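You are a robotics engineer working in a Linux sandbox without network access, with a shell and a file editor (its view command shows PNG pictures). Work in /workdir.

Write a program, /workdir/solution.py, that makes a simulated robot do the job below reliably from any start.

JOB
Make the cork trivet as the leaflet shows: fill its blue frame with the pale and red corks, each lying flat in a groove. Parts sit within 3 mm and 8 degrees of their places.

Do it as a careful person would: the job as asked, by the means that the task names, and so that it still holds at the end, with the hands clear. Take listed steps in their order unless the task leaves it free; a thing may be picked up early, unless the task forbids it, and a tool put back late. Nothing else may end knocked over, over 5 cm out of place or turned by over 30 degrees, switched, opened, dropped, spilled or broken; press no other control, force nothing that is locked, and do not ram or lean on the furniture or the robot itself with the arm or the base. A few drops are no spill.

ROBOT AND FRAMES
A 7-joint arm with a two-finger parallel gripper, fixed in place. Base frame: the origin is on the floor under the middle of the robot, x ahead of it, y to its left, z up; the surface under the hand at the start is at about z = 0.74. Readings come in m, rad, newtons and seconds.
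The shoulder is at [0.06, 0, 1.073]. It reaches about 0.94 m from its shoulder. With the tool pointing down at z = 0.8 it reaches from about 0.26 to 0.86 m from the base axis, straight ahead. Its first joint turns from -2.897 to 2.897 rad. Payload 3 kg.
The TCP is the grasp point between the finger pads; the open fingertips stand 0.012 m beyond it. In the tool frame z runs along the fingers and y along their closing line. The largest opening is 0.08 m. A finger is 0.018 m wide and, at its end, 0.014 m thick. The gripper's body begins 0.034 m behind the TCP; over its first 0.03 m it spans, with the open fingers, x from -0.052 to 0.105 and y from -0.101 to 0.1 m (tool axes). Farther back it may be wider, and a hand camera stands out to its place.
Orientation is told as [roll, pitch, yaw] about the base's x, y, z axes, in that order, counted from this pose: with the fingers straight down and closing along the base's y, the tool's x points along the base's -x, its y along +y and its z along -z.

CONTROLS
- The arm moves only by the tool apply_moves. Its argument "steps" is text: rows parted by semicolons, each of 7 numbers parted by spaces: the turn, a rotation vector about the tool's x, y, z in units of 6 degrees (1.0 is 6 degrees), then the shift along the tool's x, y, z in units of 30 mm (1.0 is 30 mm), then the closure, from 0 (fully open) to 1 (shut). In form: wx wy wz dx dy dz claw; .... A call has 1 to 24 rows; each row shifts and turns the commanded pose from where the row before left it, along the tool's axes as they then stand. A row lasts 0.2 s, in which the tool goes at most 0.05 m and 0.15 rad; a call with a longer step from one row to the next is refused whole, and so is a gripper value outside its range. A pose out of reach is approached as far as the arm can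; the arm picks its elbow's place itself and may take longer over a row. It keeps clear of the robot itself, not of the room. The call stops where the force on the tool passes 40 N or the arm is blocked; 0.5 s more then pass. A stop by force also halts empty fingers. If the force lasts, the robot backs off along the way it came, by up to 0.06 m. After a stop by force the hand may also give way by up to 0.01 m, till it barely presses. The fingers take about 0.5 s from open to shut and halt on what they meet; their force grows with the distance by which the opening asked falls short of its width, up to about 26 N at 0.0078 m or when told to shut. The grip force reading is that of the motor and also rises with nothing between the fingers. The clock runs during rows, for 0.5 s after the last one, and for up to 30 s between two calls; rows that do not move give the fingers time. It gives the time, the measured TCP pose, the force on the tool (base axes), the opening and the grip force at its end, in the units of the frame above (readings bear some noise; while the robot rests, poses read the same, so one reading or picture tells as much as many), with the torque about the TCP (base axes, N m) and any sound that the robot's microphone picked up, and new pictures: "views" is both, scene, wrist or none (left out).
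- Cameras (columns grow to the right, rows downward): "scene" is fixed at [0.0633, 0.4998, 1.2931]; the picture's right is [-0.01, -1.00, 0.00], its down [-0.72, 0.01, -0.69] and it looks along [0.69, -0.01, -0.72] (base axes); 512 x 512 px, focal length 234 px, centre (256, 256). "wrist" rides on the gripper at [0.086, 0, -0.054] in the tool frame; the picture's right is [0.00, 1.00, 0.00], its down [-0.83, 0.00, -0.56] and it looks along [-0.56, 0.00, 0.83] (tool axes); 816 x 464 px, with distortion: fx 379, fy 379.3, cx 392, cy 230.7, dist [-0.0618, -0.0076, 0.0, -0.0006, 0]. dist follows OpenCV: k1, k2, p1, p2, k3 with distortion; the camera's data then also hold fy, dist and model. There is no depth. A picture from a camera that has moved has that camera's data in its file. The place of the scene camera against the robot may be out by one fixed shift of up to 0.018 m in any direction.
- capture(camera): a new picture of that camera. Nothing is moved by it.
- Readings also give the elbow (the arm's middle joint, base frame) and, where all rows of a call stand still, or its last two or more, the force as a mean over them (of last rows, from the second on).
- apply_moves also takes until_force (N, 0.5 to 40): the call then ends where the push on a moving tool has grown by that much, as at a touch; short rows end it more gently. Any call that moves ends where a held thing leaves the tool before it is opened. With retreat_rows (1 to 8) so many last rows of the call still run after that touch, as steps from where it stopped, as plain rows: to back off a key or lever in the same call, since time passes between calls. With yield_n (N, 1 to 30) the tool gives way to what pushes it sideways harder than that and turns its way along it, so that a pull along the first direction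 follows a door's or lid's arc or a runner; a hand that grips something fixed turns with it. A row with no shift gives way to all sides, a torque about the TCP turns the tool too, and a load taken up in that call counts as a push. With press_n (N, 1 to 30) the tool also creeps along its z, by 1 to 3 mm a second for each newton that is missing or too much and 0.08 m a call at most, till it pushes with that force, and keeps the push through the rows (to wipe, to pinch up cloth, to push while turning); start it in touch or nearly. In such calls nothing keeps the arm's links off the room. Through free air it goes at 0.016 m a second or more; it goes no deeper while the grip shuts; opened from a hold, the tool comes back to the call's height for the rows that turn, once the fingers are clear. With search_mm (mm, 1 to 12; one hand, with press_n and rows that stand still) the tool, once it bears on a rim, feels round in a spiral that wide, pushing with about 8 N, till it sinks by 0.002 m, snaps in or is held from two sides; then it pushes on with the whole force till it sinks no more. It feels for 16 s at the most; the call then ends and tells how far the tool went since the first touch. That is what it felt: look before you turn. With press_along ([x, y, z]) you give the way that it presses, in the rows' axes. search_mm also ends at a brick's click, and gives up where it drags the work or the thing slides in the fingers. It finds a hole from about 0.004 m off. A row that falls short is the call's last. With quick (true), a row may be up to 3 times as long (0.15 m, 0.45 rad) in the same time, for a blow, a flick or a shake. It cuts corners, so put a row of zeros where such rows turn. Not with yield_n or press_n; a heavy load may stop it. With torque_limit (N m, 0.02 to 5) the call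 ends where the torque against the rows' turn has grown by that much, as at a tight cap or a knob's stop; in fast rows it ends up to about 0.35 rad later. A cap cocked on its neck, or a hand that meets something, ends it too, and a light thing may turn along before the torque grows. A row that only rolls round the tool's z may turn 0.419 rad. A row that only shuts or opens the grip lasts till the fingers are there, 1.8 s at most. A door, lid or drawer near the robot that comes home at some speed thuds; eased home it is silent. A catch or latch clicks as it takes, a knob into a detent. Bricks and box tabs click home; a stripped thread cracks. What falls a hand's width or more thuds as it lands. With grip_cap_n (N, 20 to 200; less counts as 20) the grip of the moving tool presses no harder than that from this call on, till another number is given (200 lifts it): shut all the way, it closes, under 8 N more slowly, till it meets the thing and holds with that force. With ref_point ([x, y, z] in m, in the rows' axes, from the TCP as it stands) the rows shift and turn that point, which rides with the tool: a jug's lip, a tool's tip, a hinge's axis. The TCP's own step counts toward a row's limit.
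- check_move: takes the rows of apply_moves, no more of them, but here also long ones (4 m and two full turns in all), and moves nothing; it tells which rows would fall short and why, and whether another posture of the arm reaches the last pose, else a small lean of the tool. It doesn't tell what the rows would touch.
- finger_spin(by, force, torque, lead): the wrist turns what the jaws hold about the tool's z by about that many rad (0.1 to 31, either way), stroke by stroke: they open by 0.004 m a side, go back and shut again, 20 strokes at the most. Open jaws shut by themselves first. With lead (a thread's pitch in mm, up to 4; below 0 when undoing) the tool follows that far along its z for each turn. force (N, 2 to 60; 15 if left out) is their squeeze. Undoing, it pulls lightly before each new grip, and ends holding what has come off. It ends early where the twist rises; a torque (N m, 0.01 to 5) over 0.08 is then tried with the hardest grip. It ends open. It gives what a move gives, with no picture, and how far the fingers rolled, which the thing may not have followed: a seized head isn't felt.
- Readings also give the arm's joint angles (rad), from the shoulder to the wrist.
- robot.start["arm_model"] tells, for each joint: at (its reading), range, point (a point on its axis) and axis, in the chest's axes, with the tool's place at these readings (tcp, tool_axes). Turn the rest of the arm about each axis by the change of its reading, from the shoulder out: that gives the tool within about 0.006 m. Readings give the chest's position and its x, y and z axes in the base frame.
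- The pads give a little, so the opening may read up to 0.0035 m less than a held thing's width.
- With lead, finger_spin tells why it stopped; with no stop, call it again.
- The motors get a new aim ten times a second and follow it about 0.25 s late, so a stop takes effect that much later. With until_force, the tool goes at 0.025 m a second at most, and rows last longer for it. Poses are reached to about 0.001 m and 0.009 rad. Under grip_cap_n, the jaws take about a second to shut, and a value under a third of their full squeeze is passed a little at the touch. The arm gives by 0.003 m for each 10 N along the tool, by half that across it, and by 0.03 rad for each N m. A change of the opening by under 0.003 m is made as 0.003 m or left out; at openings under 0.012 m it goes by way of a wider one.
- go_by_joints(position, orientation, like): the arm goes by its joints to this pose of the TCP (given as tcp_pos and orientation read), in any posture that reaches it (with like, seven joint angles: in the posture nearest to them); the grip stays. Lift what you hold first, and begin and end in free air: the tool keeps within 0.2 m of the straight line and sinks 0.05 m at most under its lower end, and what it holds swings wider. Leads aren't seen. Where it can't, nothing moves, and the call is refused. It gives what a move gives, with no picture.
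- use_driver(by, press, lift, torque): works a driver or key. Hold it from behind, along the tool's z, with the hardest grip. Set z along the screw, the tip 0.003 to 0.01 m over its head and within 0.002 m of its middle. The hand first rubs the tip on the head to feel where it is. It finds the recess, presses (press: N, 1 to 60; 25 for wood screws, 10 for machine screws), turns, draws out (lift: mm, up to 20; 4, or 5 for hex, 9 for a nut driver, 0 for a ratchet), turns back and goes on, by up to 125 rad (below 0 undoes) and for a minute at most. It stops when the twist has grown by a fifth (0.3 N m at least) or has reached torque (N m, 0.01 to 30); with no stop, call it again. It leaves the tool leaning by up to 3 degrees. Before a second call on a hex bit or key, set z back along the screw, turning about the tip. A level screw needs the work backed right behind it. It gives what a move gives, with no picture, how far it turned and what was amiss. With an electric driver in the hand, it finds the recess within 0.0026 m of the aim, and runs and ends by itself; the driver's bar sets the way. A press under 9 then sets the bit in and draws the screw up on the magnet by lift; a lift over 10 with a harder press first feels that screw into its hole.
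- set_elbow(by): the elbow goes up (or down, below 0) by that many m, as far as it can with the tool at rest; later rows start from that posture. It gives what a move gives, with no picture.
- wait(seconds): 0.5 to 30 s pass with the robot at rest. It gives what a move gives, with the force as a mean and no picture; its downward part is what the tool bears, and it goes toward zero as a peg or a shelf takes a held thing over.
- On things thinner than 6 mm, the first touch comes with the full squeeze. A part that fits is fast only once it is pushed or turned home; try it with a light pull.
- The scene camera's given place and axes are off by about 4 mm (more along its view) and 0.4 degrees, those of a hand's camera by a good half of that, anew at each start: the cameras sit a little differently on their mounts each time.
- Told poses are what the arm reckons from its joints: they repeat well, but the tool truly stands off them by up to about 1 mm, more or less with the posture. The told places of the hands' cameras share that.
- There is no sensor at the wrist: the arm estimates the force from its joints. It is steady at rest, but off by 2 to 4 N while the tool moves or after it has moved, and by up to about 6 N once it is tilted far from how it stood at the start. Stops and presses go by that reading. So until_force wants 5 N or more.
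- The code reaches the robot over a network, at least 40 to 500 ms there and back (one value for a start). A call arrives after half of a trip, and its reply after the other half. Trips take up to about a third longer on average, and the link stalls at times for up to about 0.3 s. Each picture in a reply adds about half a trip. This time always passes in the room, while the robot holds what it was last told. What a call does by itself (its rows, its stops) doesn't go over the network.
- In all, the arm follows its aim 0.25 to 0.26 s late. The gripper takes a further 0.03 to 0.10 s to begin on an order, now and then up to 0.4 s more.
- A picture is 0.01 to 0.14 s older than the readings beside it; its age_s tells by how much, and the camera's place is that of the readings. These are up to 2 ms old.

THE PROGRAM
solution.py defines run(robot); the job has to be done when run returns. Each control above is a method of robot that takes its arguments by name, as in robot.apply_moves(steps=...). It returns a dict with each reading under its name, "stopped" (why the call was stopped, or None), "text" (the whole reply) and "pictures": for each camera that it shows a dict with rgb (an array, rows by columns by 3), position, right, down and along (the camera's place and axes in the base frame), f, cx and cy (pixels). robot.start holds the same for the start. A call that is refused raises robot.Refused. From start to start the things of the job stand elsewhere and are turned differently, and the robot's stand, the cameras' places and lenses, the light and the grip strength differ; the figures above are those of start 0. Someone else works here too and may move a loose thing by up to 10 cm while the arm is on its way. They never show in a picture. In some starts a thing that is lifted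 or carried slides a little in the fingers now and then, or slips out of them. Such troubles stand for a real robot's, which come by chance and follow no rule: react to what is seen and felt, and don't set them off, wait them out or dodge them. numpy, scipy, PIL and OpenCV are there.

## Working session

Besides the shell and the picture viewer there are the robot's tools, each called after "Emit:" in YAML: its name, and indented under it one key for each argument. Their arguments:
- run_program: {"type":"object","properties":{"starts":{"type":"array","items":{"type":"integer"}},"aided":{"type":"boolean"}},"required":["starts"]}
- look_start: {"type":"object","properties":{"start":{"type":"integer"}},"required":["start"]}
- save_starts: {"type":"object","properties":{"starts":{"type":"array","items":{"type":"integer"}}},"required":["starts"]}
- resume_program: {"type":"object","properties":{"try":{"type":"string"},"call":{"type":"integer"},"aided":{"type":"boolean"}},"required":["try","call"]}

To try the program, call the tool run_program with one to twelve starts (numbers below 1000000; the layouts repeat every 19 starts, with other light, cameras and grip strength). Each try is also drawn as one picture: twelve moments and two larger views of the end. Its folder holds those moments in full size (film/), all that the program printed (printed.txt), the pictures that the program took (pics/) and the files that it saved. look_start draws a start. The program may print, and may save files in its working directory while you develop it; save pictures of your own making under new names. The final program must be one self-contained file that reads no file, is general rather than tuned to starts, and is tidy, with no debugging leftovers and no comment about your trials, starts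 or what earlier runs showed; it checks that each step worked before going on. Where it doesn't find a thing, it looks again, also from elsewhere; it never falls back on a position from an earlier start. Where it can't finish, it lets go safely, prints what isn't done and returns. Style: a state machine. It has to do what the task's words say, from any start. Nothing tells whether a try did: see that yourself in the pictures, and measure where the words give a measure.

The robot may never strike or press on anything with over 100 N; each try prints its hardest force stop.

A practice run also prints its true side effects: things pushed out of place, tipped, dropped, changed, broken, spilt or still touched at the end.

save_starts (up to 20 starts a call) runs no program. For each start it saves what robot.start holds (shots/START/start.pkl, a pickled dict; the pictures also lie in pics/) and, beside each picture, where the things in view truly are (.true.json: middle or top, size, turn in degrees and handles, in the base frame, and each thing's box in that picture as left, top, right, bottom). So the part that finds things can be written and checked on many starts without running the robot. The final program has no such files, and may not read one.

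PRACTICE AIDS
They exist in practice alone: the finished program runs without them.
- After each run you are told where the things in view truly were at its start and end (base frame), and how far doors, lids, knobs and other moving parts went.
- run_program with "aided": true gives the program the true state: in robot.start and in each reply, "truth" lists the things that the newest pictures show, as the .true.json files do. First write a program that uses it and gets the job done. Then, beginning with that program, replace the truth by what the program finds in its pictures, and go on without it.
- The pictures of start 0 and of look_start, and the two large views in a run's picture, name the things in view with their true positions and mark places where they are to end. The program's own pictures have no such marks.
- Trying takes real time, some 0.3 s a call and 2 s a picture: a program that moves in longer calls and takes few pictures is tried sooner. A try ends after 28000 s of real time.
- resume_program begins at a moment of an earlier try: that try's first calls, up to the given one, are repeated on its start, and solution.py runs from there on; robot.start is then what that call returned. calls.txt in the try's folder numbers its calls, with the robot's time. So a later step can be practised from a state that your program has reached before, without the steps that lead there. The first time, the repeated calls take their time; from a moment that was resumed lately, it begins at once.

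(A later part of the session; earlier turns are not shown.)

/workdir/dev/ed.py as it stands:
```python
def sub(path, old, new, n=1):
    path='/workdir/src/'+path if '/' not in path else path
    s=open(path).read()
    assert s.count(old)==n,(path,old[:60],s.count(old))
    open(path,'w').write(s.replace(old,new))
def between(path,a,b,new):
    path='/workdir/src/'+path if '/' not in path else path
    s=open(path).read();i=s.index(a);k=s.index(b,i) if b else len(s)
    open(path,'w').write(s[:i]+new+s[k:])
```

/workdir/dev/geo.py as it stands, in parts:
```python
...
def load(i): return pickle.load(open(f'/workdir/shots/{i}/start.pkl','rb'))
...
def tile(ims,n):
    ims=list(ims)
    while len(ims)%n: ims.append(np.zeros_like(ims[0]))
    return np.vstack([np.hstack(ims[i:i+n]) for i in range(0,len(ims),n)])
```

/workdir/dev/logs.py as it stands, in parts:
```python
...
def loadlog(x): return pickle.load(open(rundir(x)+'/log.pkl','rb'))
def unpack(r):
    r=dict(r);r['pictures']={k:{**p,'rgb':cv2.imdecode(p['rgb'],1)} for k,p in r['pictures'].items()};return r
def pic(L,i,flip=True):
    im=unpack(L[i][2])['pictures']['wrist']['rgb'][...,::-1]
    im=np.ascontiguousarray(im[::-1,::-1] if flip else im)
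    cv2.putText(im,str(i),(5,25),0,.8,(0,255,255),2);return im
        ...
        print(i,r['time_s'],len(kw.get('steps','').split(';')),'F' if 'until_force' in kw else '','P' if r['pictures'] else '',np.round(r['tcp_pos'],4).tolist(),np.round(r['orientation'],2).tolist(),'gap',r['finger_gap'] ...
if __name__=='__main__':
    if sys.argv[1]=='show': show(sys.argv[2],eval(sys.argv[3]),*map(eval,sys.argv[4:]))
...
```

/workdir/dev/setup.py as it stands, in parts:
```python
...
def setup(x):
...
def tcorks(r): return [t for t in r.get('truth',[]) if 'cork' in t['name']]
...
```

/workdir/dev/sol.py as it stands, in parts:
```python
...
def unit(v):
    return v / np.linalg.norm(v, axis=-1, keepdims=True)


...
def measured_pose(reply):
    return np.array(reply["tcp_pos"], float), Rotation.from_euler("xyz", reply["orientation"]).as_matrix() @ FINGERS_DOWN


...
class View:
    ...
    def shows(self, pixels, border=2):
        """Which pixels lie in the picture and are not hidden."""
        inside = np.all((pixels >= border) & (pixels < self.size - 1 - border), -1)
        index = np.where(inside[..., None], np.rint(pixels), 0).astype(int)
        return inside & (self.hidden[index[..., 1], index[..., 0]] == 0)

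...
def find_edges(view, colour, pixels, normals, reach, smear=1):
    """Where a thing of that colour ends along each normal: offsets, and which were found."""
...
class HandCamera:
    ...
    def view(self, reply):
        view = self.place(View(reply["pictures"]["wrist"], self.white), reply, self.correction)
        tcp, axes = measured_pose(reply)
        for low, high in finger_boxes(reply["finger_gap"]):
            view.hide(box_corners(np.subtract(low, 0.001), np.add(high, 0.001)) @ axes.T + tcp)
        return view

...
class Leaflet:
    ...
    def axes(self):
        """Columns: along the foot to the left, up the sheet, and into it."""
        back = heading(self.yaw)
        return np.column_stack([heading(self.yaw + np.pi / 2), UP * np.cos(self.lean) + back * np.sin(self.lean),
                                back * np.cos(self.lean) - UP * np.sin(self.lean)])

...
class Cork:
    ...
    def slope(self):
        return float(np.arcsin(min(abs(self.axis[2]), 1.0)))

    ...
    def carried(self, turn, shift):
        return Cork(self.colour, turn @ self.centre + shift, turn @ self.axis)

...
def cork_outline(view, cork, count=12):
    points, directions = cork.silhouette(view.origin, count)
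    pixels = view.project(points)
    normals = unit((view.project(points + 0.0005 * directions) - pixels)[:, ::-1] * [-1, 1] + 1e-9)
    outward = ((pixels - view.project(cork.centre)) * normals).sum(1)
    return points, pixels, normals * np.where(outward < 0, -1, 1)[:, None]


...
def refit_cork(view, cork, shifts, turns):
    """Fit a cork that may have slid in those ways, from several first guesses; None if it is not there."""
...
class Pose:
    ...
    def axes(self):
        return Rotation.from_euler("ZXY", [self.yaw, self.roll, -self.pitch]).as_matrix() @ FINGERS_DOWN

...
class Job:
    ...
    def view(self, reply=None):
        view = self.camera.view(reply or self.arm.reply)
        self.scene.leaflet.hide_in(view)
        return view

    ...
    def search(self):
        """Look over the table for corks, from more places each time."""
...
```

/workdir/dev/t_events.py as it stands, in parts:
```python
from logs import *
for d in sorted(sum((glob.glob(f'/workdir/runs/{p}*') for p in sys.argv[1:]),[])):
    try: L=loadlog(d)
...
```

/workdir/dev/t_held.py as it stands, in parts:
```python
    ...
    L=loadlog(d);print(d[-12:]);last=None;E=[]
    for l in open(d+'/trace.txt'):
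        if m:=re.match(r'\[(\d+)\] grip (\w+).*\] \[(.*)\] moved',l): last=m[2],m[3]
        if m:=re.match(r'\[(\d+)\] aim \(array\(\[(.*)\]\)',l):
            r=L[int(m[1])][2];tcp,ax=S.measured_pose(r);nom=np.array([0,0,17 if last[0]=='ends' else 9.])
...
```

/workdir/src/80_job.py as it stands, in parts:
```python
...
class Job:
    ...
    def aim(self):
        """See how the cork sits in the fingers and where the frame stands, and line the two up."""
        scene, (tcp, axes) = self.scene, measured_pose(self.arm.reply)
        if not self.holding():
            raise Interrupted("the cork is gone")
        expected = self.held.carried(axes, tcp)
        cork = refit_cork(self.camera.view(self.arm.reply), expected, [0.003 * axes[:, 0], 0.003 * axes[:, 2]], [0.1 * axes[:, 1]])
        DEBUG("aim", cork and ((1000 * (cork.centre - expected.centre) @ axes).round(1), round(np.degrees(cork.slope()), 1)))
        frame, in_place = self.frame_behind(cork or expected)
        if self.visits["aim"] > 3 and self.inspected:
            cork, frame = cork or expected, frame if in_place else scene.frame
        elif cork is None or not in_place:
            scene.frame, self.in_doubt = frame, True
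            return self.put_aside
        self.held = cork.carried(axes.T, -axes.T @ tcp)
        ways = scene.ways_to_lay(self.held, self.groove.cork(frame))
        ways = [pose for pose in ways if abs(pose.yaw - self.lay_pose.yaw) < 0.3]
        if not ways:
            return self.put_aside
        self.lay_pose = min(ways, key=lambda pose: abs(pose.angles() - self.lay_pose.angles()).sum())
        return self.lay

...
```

View /workdir/my/a.png

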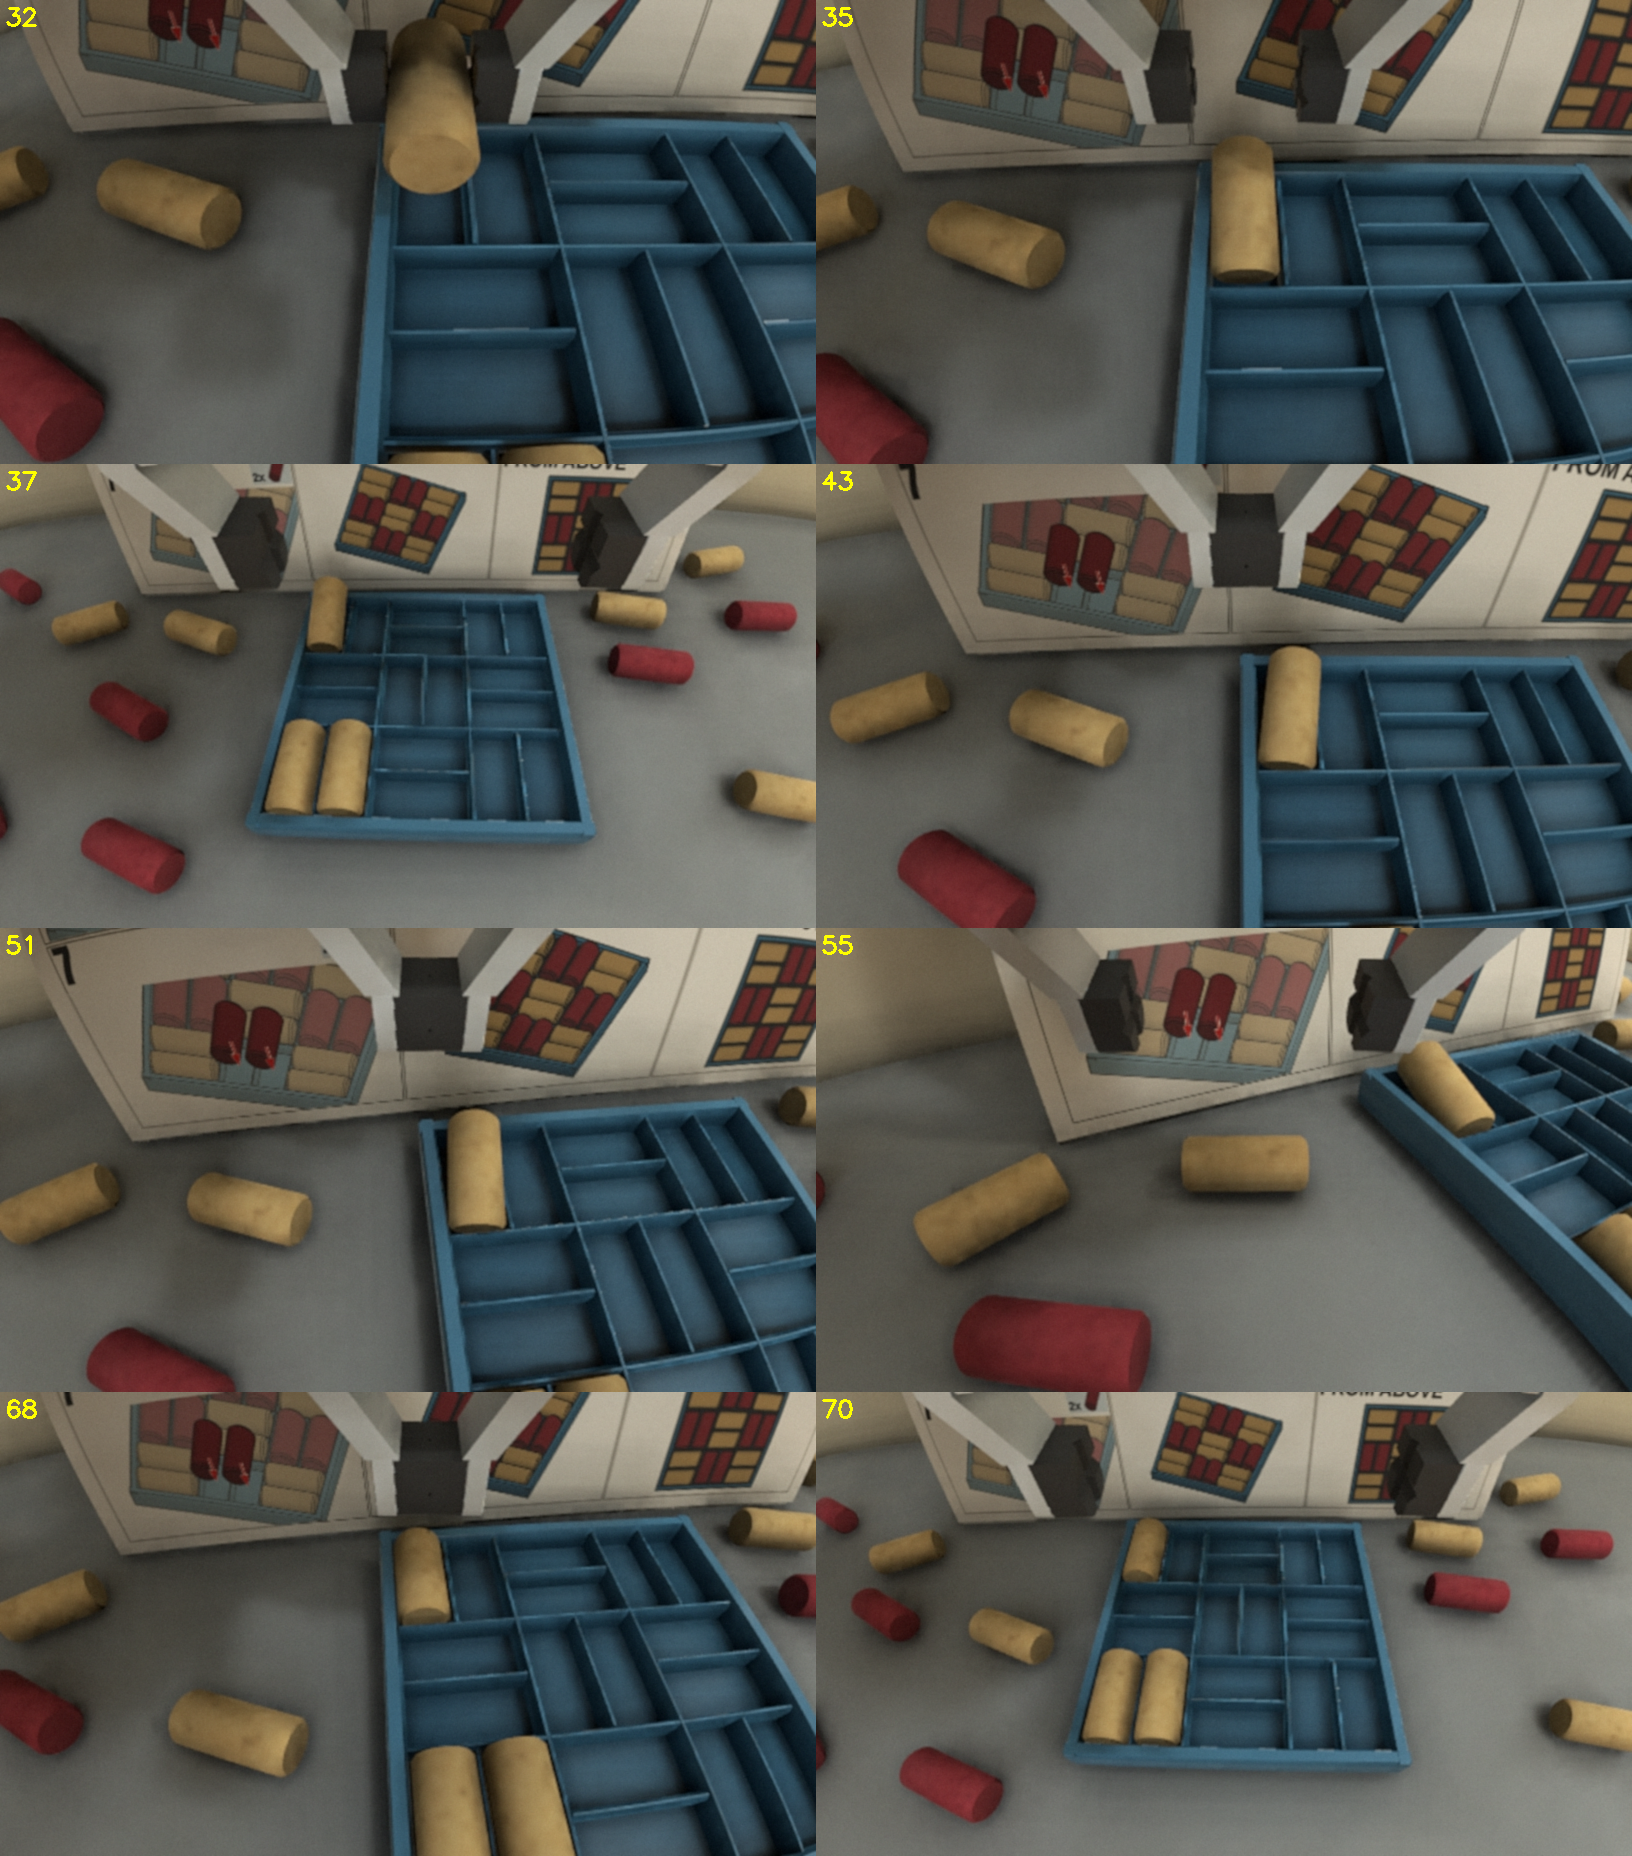

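```bash
cd /workdir/dev; cat > t_held2.py <<'E'
from setup import *
import re
np.set_printoptions(suppress=True,linewidth=150,precision=1)
def cases(prefixes):
    for d in sorted(sum((glob.glob(f'/workdir/runs/{p}*') for p in prefixes),[])):
        L,j=setup(d);last=None
        for l in open(d+'/trace.txt'):
            if m:=re.match(r'\[(\d+)\] grip (\w+) (\w+)',l): last=m[2],m[3]
            if m:=re.match(r'\[(\d+)\] aim \(array\(\[(.*)\]\)',l):
                r=unpack(L[int(m[1])][2]);tcp,ax=S.measured_pose(r)
                held=S.Cork(last[1],np.array([0,0,.017 if last[0]=='ends' else .009]),np.array([0,1.,0] if last[0]=='ends' else [1.,0,0]))
                e=held.carried(ax,tcp);tr=None
                if tcorks(r):
                    t=min(tcorks(r),key=lambda t:np.linalg.norm(tcp-t['centre']))
                    if np.linalg.norm(t['centre']-e.centre)<.015: tr=np.array(t['centre'])
                yield d.split('/')[-1],int(m[1]),last[0],j,r,e,tr
if __name__=='__main__':
    ims=[]
    want={('014_start6604',32),('014_start6604',192),('014_start6604',227),('013_start17',116),('013_start15',68),('014_start2210',136)}
    for name,i,kind,j,r,e,tr in cases(sorted({w[0] for w in want})):
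        if (name,i) in want:
            v=j.camera.view(r);ax=S.measured_pose(r)[1]
            c=S.refit_cork(v,e,[0.003*ax[:,0],0.003*ax[:,2]],[0.1*ax[:,1]])
            K=4;x0,y0=272,130
            im=cv2.resize((v.rgb*1.3).clip(0,255).astype('uint8')[y0:y0+300,x0:x0+240,::-1],None,fx=K,fy=K,interpolation=cv2.INTER_CUBIC)
            for cc,col in((e,(255,255,0)),(c,(0,255,0))):
                for p in S.cork_outline(v,cc)[1]: cv2.circle(im,tuple(np.rint((p+.5-[x0,y0])*K).astype(int).tolist()),2,col,-1)
            pts,px,n=S.cork_outline(v,c);o,g=S.find_edges(v,c.colour,px,n,2);g&=v.shows(px,4)
            for p in (px+n*o[:,None])[g]: cv2.circle(im,tuple(np.rint((p+.5-[x0,y0])*K).astype(int).tolist()),2,(255,0,255),-1)
            im=np.ascontiguousarray(im[::-1,::-1][:880]);cv2.putText(im,f'{name} {i}',(5,25),0,.8,(0,255,255),2);ims.append(im)
            print(name,i,j.camera.correction*1000,(c.centre-e.centre)@ax*1e3)
    cv2.imwrite('/workdir/my/a.png',cv2.resize(tile(ims,3),None,fx=.66,fy=.66,interpolation=cv2.INTER_AREA))
E
python3 t_held2.py
```

```text
013_start15 68 [ 0.8  1.2 -1.3 -4.7 -3.6 -3.9] [ 2.4 -0.  -1.7]
013_start17 116 [ 2.8 -0.1 -2.9 -3.8  0.6 -5.1] [ 2.9  0.  -1.8]
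014_start2210 136 [ 1.7 -0.8 -0.8 -1.1 -2.7  8.1] [-1.1  0.   0.4]
014_start6604 32 [ -2.2   0.2  -0.3  -6.8  -3.2 -11.9] [ 3.1  0.  -3.1]
014_start6604 192 [ -2.2   0.2  -0.3  -6.8  -3.2 -11.9] [ 2.2 -0.  -3.1]
014_start6604 227 [ -2.2   0.2  -0.3  -6.8  -3.2 -11.9] [ 2.5 -0.  -3. ]
```

View /workdir/my/a.png

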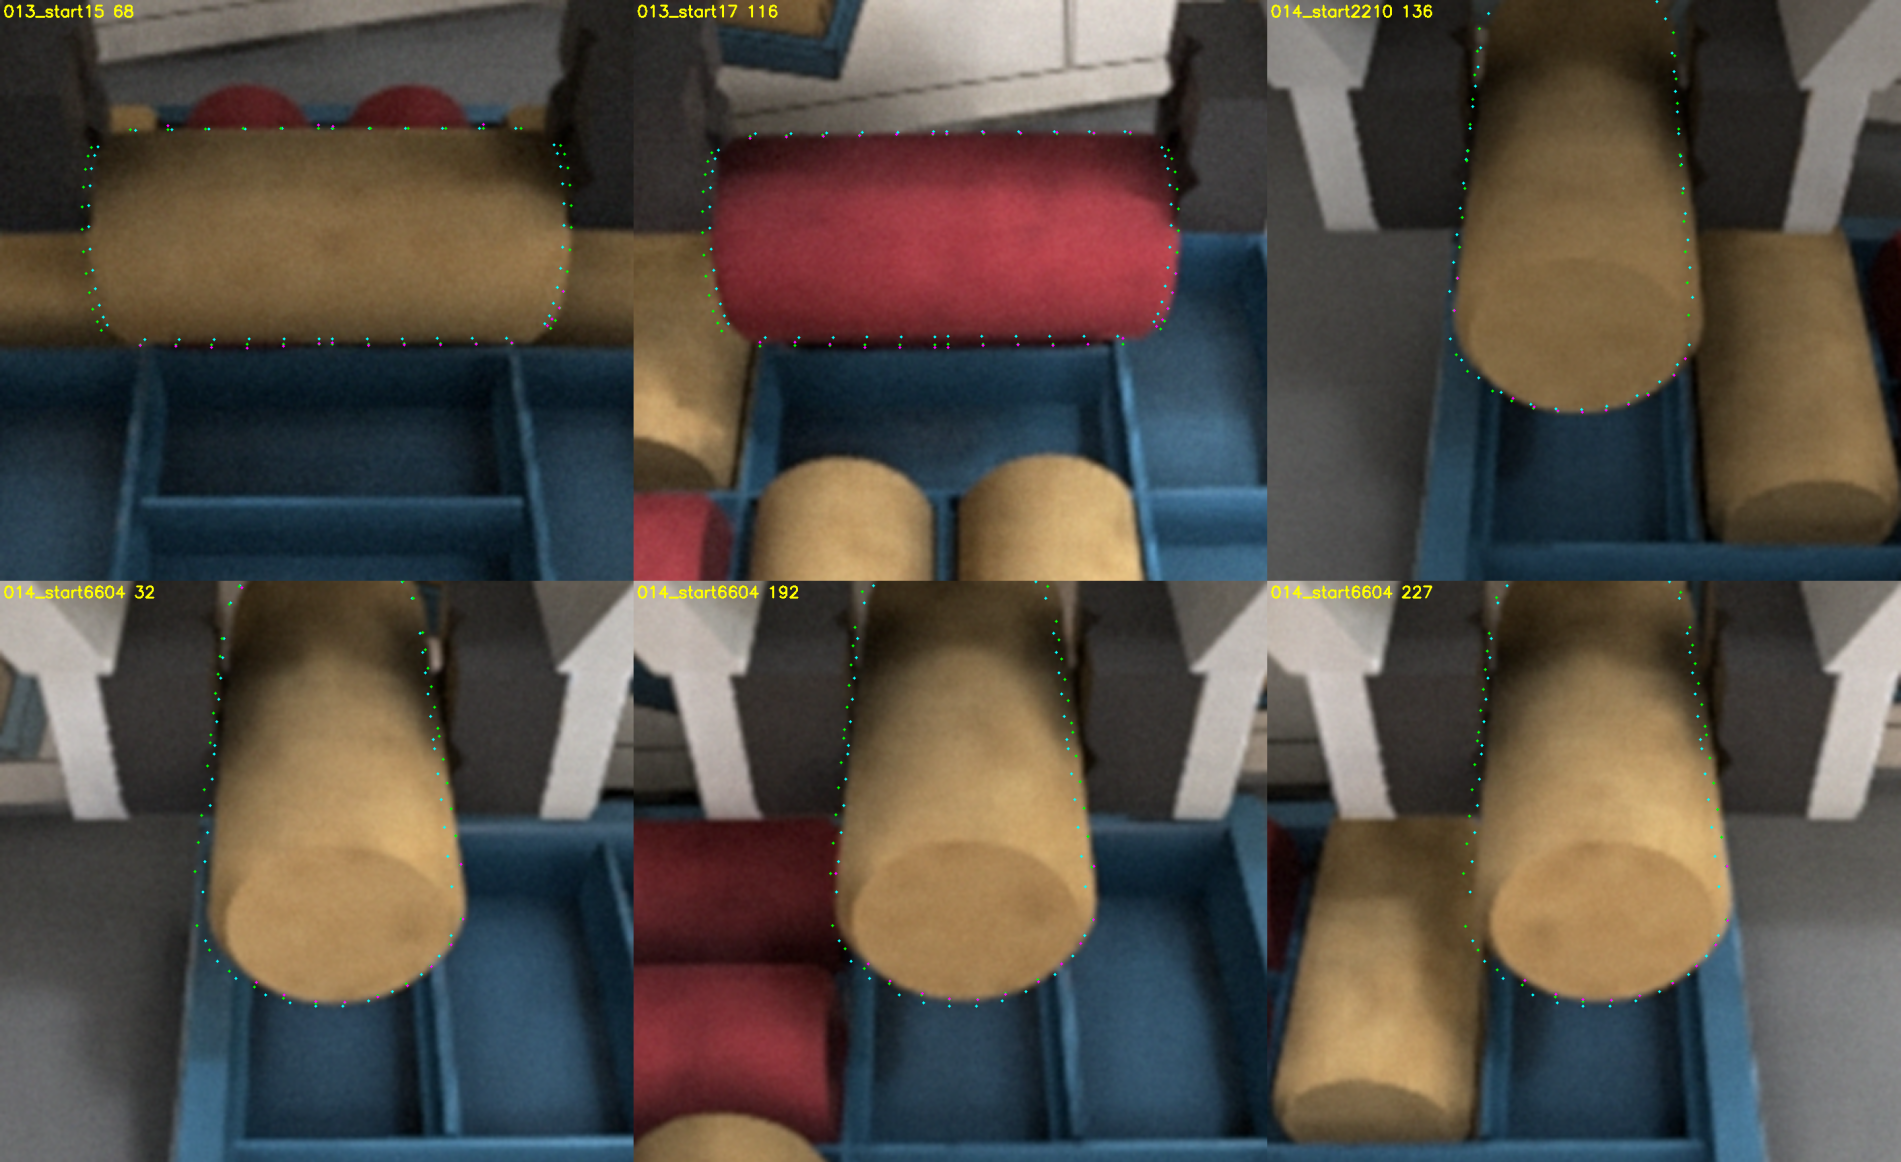

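```bash
cd /workdir/dev; cat > t_held3.py <<'E'
from t_held2 import *
from multiprocessing import Pool
def variants(v,e,ax):
    x,y,z=ax.T
    ray=S.unit(v.origin-e.centre);perp=np.cross(ray,y)
    yield 'nom',e
    yield 'old',S.refit_cork(v,e,[.003*x,.003*z],[.1*y])
    for name,sh,tu in (('y',[.003*x,.003*z,.001*y],[.1*y]),('y,yaw',[.003*x,.003*z,.001*y],[.1*y,.01*z]),('ray.5',[.003*perp,.0005*ray,.001*y],[.1*y]),('ray.25',[.003*perp,.00025*ray,.001*y],[.03*y])):
        yield name,S.refit_cork(v,e,sh,tu)
def work(p):
    out=[]
    for name,i,kind,j,r,e,tr in cases([p]):
        v=j.camera.view(r);ax=S.measured_pose(r)[1]
        j.arm.reply=r
        fr=[t for t in r.get('truth',[]) if 'frame' in t['name']]
        m=re.search(r'\[%d\] frame \[(.*)\]'%i,open('/workdir/runs/'+name+'/trace.txt').read())
        fe=j.scene.frame.centre+np.array(m[1].split(),float)/1000
        ferr=(fe-fr[0]['centre'])*[1,1,0] if fr else None
        out.append((name,i,kind,None if tr is None or ferr is None else (tr+ferr-e.centre)@ax*1e3,{k:None if c is None else np.r_[(c.centre-e.centre)@ax*1e3,np.degrees(c.slope())] for k,c in variants(v,e,ax)}))
    return out
if __name__=='__main__':
    ps=[d.split('/')[-1] for p in sys.argv[1:] for d in sorted(glob.glob(f'/workdir/runs/{p}*'))]
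    with Pool(4) as P: R=sum(P.map(work,ps),[])
    pickle.dump(R,open('held.pkl','wb'))
    for kind in ('ends','sides'):
        for k in R[0][4]:
            E=np.array([r[4][k][:3]-r[3] for r in R if r[2]==kind and r[3] is not None and r[4][k] is not None])
            A=np.array([r[4][k] for r in R if r[2]==kind and r[4][k] is not None])
            np.set_printoptions(precision=2)
            print(kind,k,len(E),'mean',E.mean(0),'sd',E.std(0),'max',abs(E).max(0),'| all',len(A),'rms',np.sqrt((A**2).mean(0)),'max',abs(A).max(0))
E
nproc; time python3 t_held3.py 012 013 014
```

```text
2
ends nom 123 mean [-0.07  0.05  0.13] sd [0.73 0.54 0.83] max [1.97 1.41 4.6 ] | all 337 rms [0.   0.   0.   0.14] max [0.  0.  0.  0.4]
ends old 123 mean [ 0.52  0.05 -0.64] sd [0.92 0.54 0.61] max [3.11 1.41 2.63] | all 337 rms [0.97 0.   1.03 0.14] max [3.74 0.   3.32 0.4 ]
ends y 123 mean [ 0.52 -0.12 -0.64] sd [0.8  0.48 0.65] max [3.34 1.2  4.39] | all 337 rms [0.86 0.32 1.07 0.14] max [3.8  0.91 3.88 0.4 ]
ends y,yaw 123 mean [ 0.51 -0.12 -0.64] sd [0.8  0.48 0.66] max [3.31 1.2  4.34] | all 337 rms [0.86 0.32 1.07 0.14] max [3.77 0.91 3.83 0.4 ]
ends ray.5 123 mean [ 0.14 -0.13 -0.23] sd [0.78 0.47 0.59] max [2.36 1.19 2.4 ] | all 337 rms [0.56 0.32 0.71 0.14] max [1.97 1.   2.5  0.4 ]
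ends ray.25 123 mean [-0.06 -0.13 -0.04] sd [0.81 0.48 0.61] max [2.15 1.26 2.54] | all 337 rms [0.48 0.32 0.62 0.14] max [1.94 1.01 2.31 0.4 ]
sides nom 29 mean [-0.03  0.16  0.17] sd [0.64 0.57 0.68] max [1.34 1.24 1.9 ] | all 62 rms [0.   0.   0.   0.13] max [0.   0.   0.   0.29]
sides old 29 mean [-0.09  0.16 -0.09] sd [1.06 0.57 1.04] max [3.53 1.24 4.05] | all 62 rms [1.08 0.   1.15 1.68] max [3.08 0.   3.15 7.59]
sides y 29 mean [-0.07 -0.03 -0.16] sd [0.73 0.46 0.44] max [1.61 1.09 0.81] | all 62 rms [0.49 0.37 0.75 0.85] max [1.05 0.94 1.82 3.88]
sides y,yaw 29 mean [-0.02 -0.03 -0.22] sd [0.69 0.47 0.5 ] max [1.54 1.1  1.16] | all 62 rms [0.43 0.38 0.78 0.81] max [1.1  0.92 1.78 3.89]
sides ray.5 29 mean [-0.17 -0.01 -0.06] sd [0.66 0.46 0.49] max [1.94 1.09 1.39] | all 62 rms [0.39 0.35 0.56 1.  ] max [1.07 0.8  1.64 4.68]
sides ray.25 29 mean [-0.18 -0.01 -0.05] sd [0.66 0.46 0.49] max [1.94 1.1  1.38] | all 62 rms [0.4  0.36 0.55 0.71] max [1.12 0.8  1.61 2.62]
real	1m48.202s
user	3m20.753s
sys	0m6.488s
```

```bash
cd /workdir/dev; python3 - <<'E'
import pickle,numpy as np
np.set_printoptions(suppress=True,linewidth=200,precision=1)
R=pickle.load(open('held.pkl','rb'))
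for r in R:
    if any(v is None for v in r[4].values()) or (r[3] is not None and max(abs(r[4][k][:3]-r[3]).max() for k in ('nom','y','ray.5'))>1.9) or (r[3] is None and (abs(r[4]['y'])>2.5).any()):
        print(r[0],r[1],r[2],r[3],*[(k,r[4][k]) for k in ('old','y','ray.5')])
E
```

```text
012_start25 77 ends [-1.2 -0.1  4.6] ('old', array([-0.5,  0. ,  3.3,  0.1])) ('y', array([-0.5, -0.1,  3.3,  0.1])) ('ray.5', array([ 0.6, -0.1,  2.2,  0.1]))
013_start11 14 ends [-1.1 -0.3  0.5] ('old', array([ 0.9, -0. , -0.6,  0.2])) ('y', array([ 0.8,  0.3, -0.5,  0.2])) ('ray.5', array([ 0.5,  0.3, -0.3,  0.2]))
013_start11 72 ends [-1.6  0.3  0.2] ('old', array([ 1. ,  0. , -0.3,  0. ])) ('y', array([ 1.1,  0.2, -0.4,  0. ])) ('ray.5', array([ 0.7,  0.2, -0.1,  0. ]))
013_start13 104 ends [-0.1  0.3  2.1] ('old', array([1. , 0. , 1.3, 0. ])) ('y', array([ 1. , -0. ,  1.3,  0. ])) ('ray.5', array([ 1. , -0. ,  1.3,  0. ]))
013_start13 123 ends [ 0.9 -0.5  2.5] ('old', array([1. , 0. , 1.6, 0. ])) ('y', array([ 1. , -0.1,  1.6,  0. ])) ('ray.5', array([ 1.1, -0.1,  1.5,  0. ]))
013_start13 152 ends [-0.3 -0.1 -1.3] ('old', array([ 0.1, -0. , -1.9,  0.2])) ('y', array([ 0.2,  0.1, -2. ,  0.2])) ('ray.5', array([0.6, 0.1, 0.6, 0.2]))
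013_start14 41 ends [-0.2  1.1 -0.2] ('old', array([ 2.1, -0. , -0.9,  0. ])) ('y', array([ 2.1, -0. , -0.9,  0. ])) ('ray.5', array([ 1.2, -0. , -0.1,  0. ]))
013_start14 77 ends [-0.4 -0.1  2.6] ('old', array([ 0.3, -0. ,  1.2,  0. ])) ('y', array([ 0.4, -0.1,  1.1,  0. ])) ('ray.5', array([ 0.6, -0.1,  0.9,  0. ]))
013_start14 171 ends [-1.2 -0.5 -0.5] ('old', array([ 0.4, -0. ,  0.8,  0.2])) ('y', array([-2.4,  0.1,  3.9,  0.2])) ('ray.5', array([ 0.6, -0.1,  0.6,  0.2]))
013_start15 68 ends [ 0.5 -0.1 -0.1] ('old', array([ 2.4, -0. , -1.7,  0. ])) ('y', array([ 3.8,  0.8, -3. ,  0. ])) ('ray.5', array([ 0.5, -0.4,  0.4,  0. ]))
013_start15 77 ends [-1.1 -0.8  1.2] ('old', array([ 1. , -0. ,  0.2,  0.1])) ('y', array([ 1. , -0.3,  0.2,  0.1])) ('ray.5', array([ 0.8, -0.2,  0.5,  0.1]))
013_start17 23 ends [ 2.   0.4 -0.2] ('old', array([-1.1, -0. ,  0.5,  0.1])) ('y', array([ 1. , -0.4, -0.9,  0.1])) ('ray.5', array([ 0.2, -0.4, -0.4,  0.1]))
013_start17 41 sides [ 1.2 -0.3 -1.7] ('old', array([-0.3,  0. , -1.2,  0.4])) ('y', array([-0.4, -0.4, -1.4,  1. ])) ('ray.5', array([-0.7, -0.3, -1.1,  1.5]))
013_start17 80 ends [ 0.4 -0.1  0.7] ('old', array([ 1.9, -0. , -1.6,  0. ])) ('y', array([ 1.6, -0.3, -1.3,  0. ])) ('ray.5', array([ 0.7, -0.3, -0.5,  0. ]))
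013_start18 77 ends [-1.1  0.8 -0.8] ('old', array([ 0.8, -0. , -1.9,  0. ])) ('y', array([ 0.9,  0.1, -2. ,  0. ])) ('ray.5', array([1.1, 0.1, 1.2, 0. ]))
014_start2210 80 ends None ('old', array([-1.5, -0. , -0. ,  0.1])) ('y', array([ 1.1, -0.6, -2.6,  0.1])) ('ray.5', array([ 1. , -0.6,  1.3,  0.1]))
014_start2210 136 sides None ('old', array([-1.1,  0. ,  0.4,  7.6])) ('y', array([ 0.6, -0.7, -1.2,  3.5])) ('ray.5', array([-0.1, -0.7, -0.6,  4.7]))
014_start9913 104 ends None ('old', array([ 1. , -0. ,  2.7,  0.1])) ('y', array([ 1. , -0. ,  2.8,  0.1])) ('ray.5', array([ 1.3, -0. ,  2.5,  0.1]))
```

```bash
cd /workdir/dev; cat > t_held4.py <<'E'
from t_held2 import *
from multiprocessing import Pool
from dataclasses import replace
def opts(v,e,ax):
    x,y,z=ax.T
    return {'y':([.003*x,.003*z,.001*y],[.1*y]),'x1':([.001*x,.003*z,.001*y],[.06*y]),'x.6':([.0006*x,.003*z,.001*y],[.06*y]),'x1.5':([.0015*x,.003*z,.001*y],[.06*y])}
P={'0':(0,0,0),'z-5':(0,-5,0),'x+4':(4,0,0),'x-4':(-4,0,0),'t+10':(0,-2,10),'t-10':(0,-2,-10)}
def work(p):
    out=[];n=0
    for name,i,kind,j,r,e,tr in cases([p]):
        n+=1
        if kind=='ends' and n%5: continue
        v=j.camera.view(r);ax=S.measured_pose(r)[1]
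        fr=[t for t in r.get('truth',[]) if 'frame' in t['name']]
        if tr is None or not fr: continue
        m=re.search(r'\[%d\] frame \[(.*)\]'%i,open('/workdir/runs/'+name+'/trace.txt').read())
        tr=tr+(j.scene.frame.centre+np.array(m[1].split(),float)/1000-fr[0]['centre'])*[1,1,0]
        for pk,(dx,dz,dt) in P.items():
            g=S.Cork(e.colour,e.centre+ax@[dx/1e3,0,dz/1e3],S.Rotation.from_rotvec(np.radians(dt)*ax[:,1]).apply(e.axis))
            for k,(sh,tu) in opts(v,e,ax).items():
                c=S.refit_cork(v,g,sh,tu)
                out.append((kind,pk,k,None if c is None else np.r_[(c.centre-tr)@ax*1e3,np.degrees(c.slope())]))
    return out
if __name__=='__main__':
    ps=[d.split('/')[-1] for p in sys.argv[1:] for d in sorted(glob.glob(f'/workdir/runs/{p}*'))]
    with Pool(2) as Q: R=sum(Q.map(work,ps),[])
    np.set_printoptions(precision=2)
    for key in sorted({r[:3] for r in R}):
        A=[r[3] for r in R if r[:3]==key];E=np.array([a for a in A if a is not None])
        print(key,len(A)-len(E),'rms',np.sqrt((E**2).mean(0))[[0,2,3]],'max',abs(E).max(0)[[0,2,3]])
E
time python3 t_held4.py 012 013
```

```text
('ends', '0', 'x.6') 0 rms [0.6  0.44 0.16] max [1.23 0.95 0.29]
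('ends', '0', 'x1') 0 rms [0.61 0.53 0.16] max [1.44 1.15 0.29]
('ends', '0', 'x1.5') 0 rms [0.63 0.58 0.16] max [1.53 1.24 0.29]
('ends', '0', 'y') 0 rms [0.64 0.61 0.16] max [1.59 1.29 0.29]
('ends', 't+10', 'x.6') 0 rms [0.6  0.45 0.16] max [1.26 0.98 0.29]
('ends', 't+10', 'x1') 0 rms [0.62 0.56 0.16] max [1.48 1.19 0.29]
('ends', 't+10', 'x1.5') 0 rms [0.64 0.6  0.16] max [1.56 1.27 0.29]
('ends', 't+10', 'y') 0 rms [0.67 0.64 0.16] max [1.62 1.33 0.29]
('ends', 't-10', 'x.6') 0 rms [0.6  0.45 0.16] max [1.26 0.98 0.29]
('ends', 't-10', 'x1') 0 rms [0.62 0.56 0.16] max [1.48 1.19 0.29]
('ends', 't-10', 'x1.5') 0 rms [0.64 0.6  0.16] max [1.56 1.27 0.29]
('ends', 't-10', 'y') 0 rms [0.67 0.64 0.16] max [1.62 1.33 0.29]
('ends', 'x+4', 'x.6') 0 rms [1.98 1.73 0.16] max [4.74 3.03 0.29]
('ends', 'x+4', 'x1') 0 rms [1.06 0.99 0.16] max [2.34 1.82 0.29]
('ends', 'x+4', 'x1.5') 0 rms [0.79 0.75 0.16] max [1.82 1.53 0.29]
('ends', 'x+4', 'y') 0 rms [0.69 0.67 0.16] max [1.66 1.36 0.29]
('ends', 'x-4', 'x.6') 0 rms [2.78 2.36 0.16] max [5.27 5.1  0.29]
('ends', 'x-4', 'x1') 0 rms [0.77 0.42 0.16] max [1.73 0.91 0.29]
('ends', 'x-4', 'x1.5') 0 rms [0.61 0.47 0.16] max [1.23 1.01 0.29]
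('ends', 'x-4', 'y') 0 rms [0.61 0.57 0.16] max [1.51 1.22 0.29]
('ends', 'z-5', 'x.6') 0 rms [0.65 0.5  0.16] max [1.22 0.93 0.29]
('ends', 'z-5', 'x1') 0 rms [0.73 0.68 0.16] max [1.83 1.54 0.29]
('ends', 'z-5', 'x1.5') 0 rms [0.73 0.74 0.16] max [1.83 1.55 0.29]
('ends', 'z-5', 'y') 0 rms [0.71 0.7  0.16] max [1.8  1.51 0.29]
('sides', '0', 'x.6') 0 rms [0.62 0.56 0.66] max [1.23 1.62 2.66]
('sides', '0', 'x1') 0 rms [0.63 0.56 0.6 ] max [1.13 1.78 2.49]
('sides', '0', 'x1.5') 0 rms [0.65 0.52 0.65] max [1.24 1.46 2.88]
('sides', '0', 'y') 0 rms [0.73 0.47 0.85] max [1.61 0.81 3.88]
('sides', 't+10', 'x.6') 0 rms [0.69 0.66 0.81] max [1.35 1.39 1.48]
('sides', 't+10', 'x1') 0 rms [0.83 0.82 1.08] max [1.74 1.74 1.98]
('sides', 't+10', 'x1.5') 0 rms [0.98 0.97 1.31] max [2.08 2.03 2.41]
('sides', 't+10', 'y') 0 rms [0.87 1.05 6.1 ] max [ 1.91  3.82 32.52]
('sides', 't-10', 'x.6') 0 rms [0.71 0.64 1.77] max [1.58 1.85 7.89]
('sides', 't-10', 'x1') 0 rms [0.87 0.72 1.98] max [1.95 1.77 7.91]
('sides', 't-10', 'x1.5') 0 rms [1.1  0.82 2.25] max [2.6  1.68 7.94]
('sides', 't-10', 'y') 0 rms [1.15 0.82 1.65] max [4.64 2.83 6.32]
('sides', 'x+4', 'x.6') 0 rms [3.15 2.97 3.98] max [4.91 4.18 5.31]
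('sides', 'x+4', 'x1') 0 rms [2.2  2.06 2.74] max [3.54 3.4  4.07]
('sides', 'x+4', 'x1.5') 0 rms [1.23 1.18 1.47] max [2.5  2.39 2.76]
('sides', 'x+4', 'y') 0 rms [0.88 1.04 4.51] max [ 2.41  4.24 23.98]
('sides', 'x-4', 'x.6') 0 rms [3.73 3.19 5.47] max [4.95 4.42 7.46]
('sides', 'x-4', 'x1') 0 rms [3.09 2.57 4.39] max [4.46 3.55 6.38]
('sides', 'x-4', 'x1.5') 0 rms [1.98 1.48 2.57] max [3.92 3.07 4.61]
('sides', 'x-4', 'y') 0 rms [1.36 0.89 1.73] max [5.2  3.44 6.58]
('sides', 'z-5', 'x.6') 0 rms [0.66 0.67 0.68] max [1.19 1.99 2.35]
('sides', 'z-5', 'x1') 0 rms [0.72 0.72 0.61] max [1.58 2.31 1.83]
('sides', 'z-5', 'x1.5') 0 rms [0.8  0.8  0.64] max [1.97 2.64 1.35]
('sides', 'z-5', 'y') 0 rms [0.86 0.89 0.74] max [2.26 2.96 1.44]
real	0m31.536s
user	0m50.907s
sys	0m0.323s
```

```bash
cd /workdir; python3 - <<'E'
import sys;sys.path.insert(0,'dev')
from ed import *
sub('80_job.py','''        cork = refit_cork(self.camera.view(self.arm.reply), expected, [0.003 * axes[:, 0], 0.003 * axes[:, 2]], [0.1 * axes[:, 1]])''','''        cork = refit_cork(self.camera.view(self.arm.reply), expected, (axes * [0.002, 0.001, 0.003]).T, [0.06 * axes[:, 1]])''')
E
grep -n '^\[6[3-9]\]\|^\[7[0-9]\]' runs/014_start4417/trace.txt | grep -v 'groove\|choose' | cut -c1-170; grep '^\[15[3-9]\]\|^\[16[0-5]\]' runs/014_start7719/trace.txt | cut -c1-250; python3 dev/logs.py calls 014_start7719 157 164;  python3 dev/logs.py calls 014_start4417 66 70; python3 - <<'E'
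import sys;sys.path.insert(0,'/workdir/dev')
from logs import *
A=loadlog('014_start4417');B=loadlog('014_start7719')
cv2.imwrite('/workdir/my/a.png',tile([pic(A,62),pic(A,68),pic(B,158),pic(B,160)],2))
E
```

```text
93:[63] grip ends pale [0.683  0.1276 0.751 ] [73.  0.  0.] moved [ 0.2 -0.3  0. ] 6.6 11.2
94:[63] state grasp
95:[66] gap 0.0464
96:[67] state carry
97:[68] state aim
98:[68] aim (array([-0.1, -0. ,  0.7]), np.float64(0.0))
99:[68] frame [15.1  9.4  0. ] -0.09 True
100:[68] state put_aside
102:[72] state inspect
103:[75] inspect 3 [13.   7.2  0. ] 0.09
104:[75] state inspect
105:[78] inspect 3 [ 0.  -0.1  0. ] -0.01
124:[78] stray pale False 0.0 None
125:[78] stray red False 0.0 None
127:[78] state approach
128:[79] grip ends pale [0.637  0.2327 0.751 ] [30.  0.  0.] moved [0.1 0.2 0. ] 6.6 8.0
129:[79] state grasp
[155] gap 0.0464
[156] state carry
[158] state aim
[158] aim (array([ 1.9, -0. , -0.5]), np.float64(0.0))
[158] frame [-0.2  0.9  0. ] 0.14 False
[158] state lay
[159] lay 6 stopped in row 7: the force on the tool changed by as much as was asked; the commanded pose now lies on the row's line, as far along as the tool got 0.8 [0.2 0.5 9.2]
[160] state aim
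[160] aim (array([-0.2,  0. ,  0.1]), np.float64(0.0))
[160] frame [-0.1  0.7  0. ] -0.05 False
[160] state lay
[161] lay 6 None 0.8 [-0.3  0.2 -0. ]
[163] state check
[163] frame [-0.2  0.8  0. ] -0.01 False
[163] check 0.91 19.0 0.3
[163] state choose
[163] state approach
[164] grip ends red [0.2699 0.4994 0.751 ] [82. -0.  0.] moved [0.4 0.3 0. ] 6.7 14.5
[164] state grasp
157 354.2 24   [0.6417, 0.2337, 0.8062] [0.0, 0.0, -1.09] gap 0.0464 20.6 [-1.2, 1.2, -0.1]  
158 354.9 1  P [0.6417, 0.2338, 0.806] [0.0, 0.0, -1.09] gap 0.0464 20.6 [-1.2, 1.2, -0.1]  
159 357.1 8 F  [0.642, 0.2333, 0.7845] [0.0, 0.0, -1.09] gap 0.0464 21.1 [-2.0, 1.2, 0.3] stopped in row 7: the force on the tool changed by as much as was asked; the commanded pose now lies on the row's line, as far along as the tool got 
160 358.3 3  P [0.6411, 0.2331, 0.8069] [0.0, 0.0, -1.08] gap 0.0464 20.5 [-1.0, 0.2, 0.0]  
161 360.6 8 F  [0.6414, 0.2327, 0.7753] [0.0, 0.0, -1.08] gap 0.0464 21.6 [-1.1, 1.9, 1.5]  
162 361.8 2   [0.6413, 0.2324, 0.7756] [0.0, -0.0, -1.08] gap 0.0523 0.0 [-0.2, 1.1, -0.8]  
163 363.0 3  P [0.6419, 0.232, 0.8154] [0.0, -0.0, -1.08] gap 0.0523 0.2 [-1.1, 0.5, -0.9]  
66 167.5 2   [0.6827, 0.128, 0.7688] [0.0, 0.0, 1.26] gap 0.0464 24.1 [0.3, -0.1, 3.4]  
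67 169.2 4   [0.6835, 0.1274, 0.8071] [0.0, 0.0, 1.27] gap 0.0464 23.8 [0.2, 2.0, -0.3]  
68 173.0 14  P [0.5585, 0.3437, 0.8072] [0.0, -0.0, 0.54] gap 0.0464 24.3 [0.4, -0.4, 2.0]  
69 176.0 8   [0.6364, 0.2318, 0.8073] [0.0, -0.0, 0.53] gap 0.0464 23.7 [0.7, 1.3, 0.1]  
```

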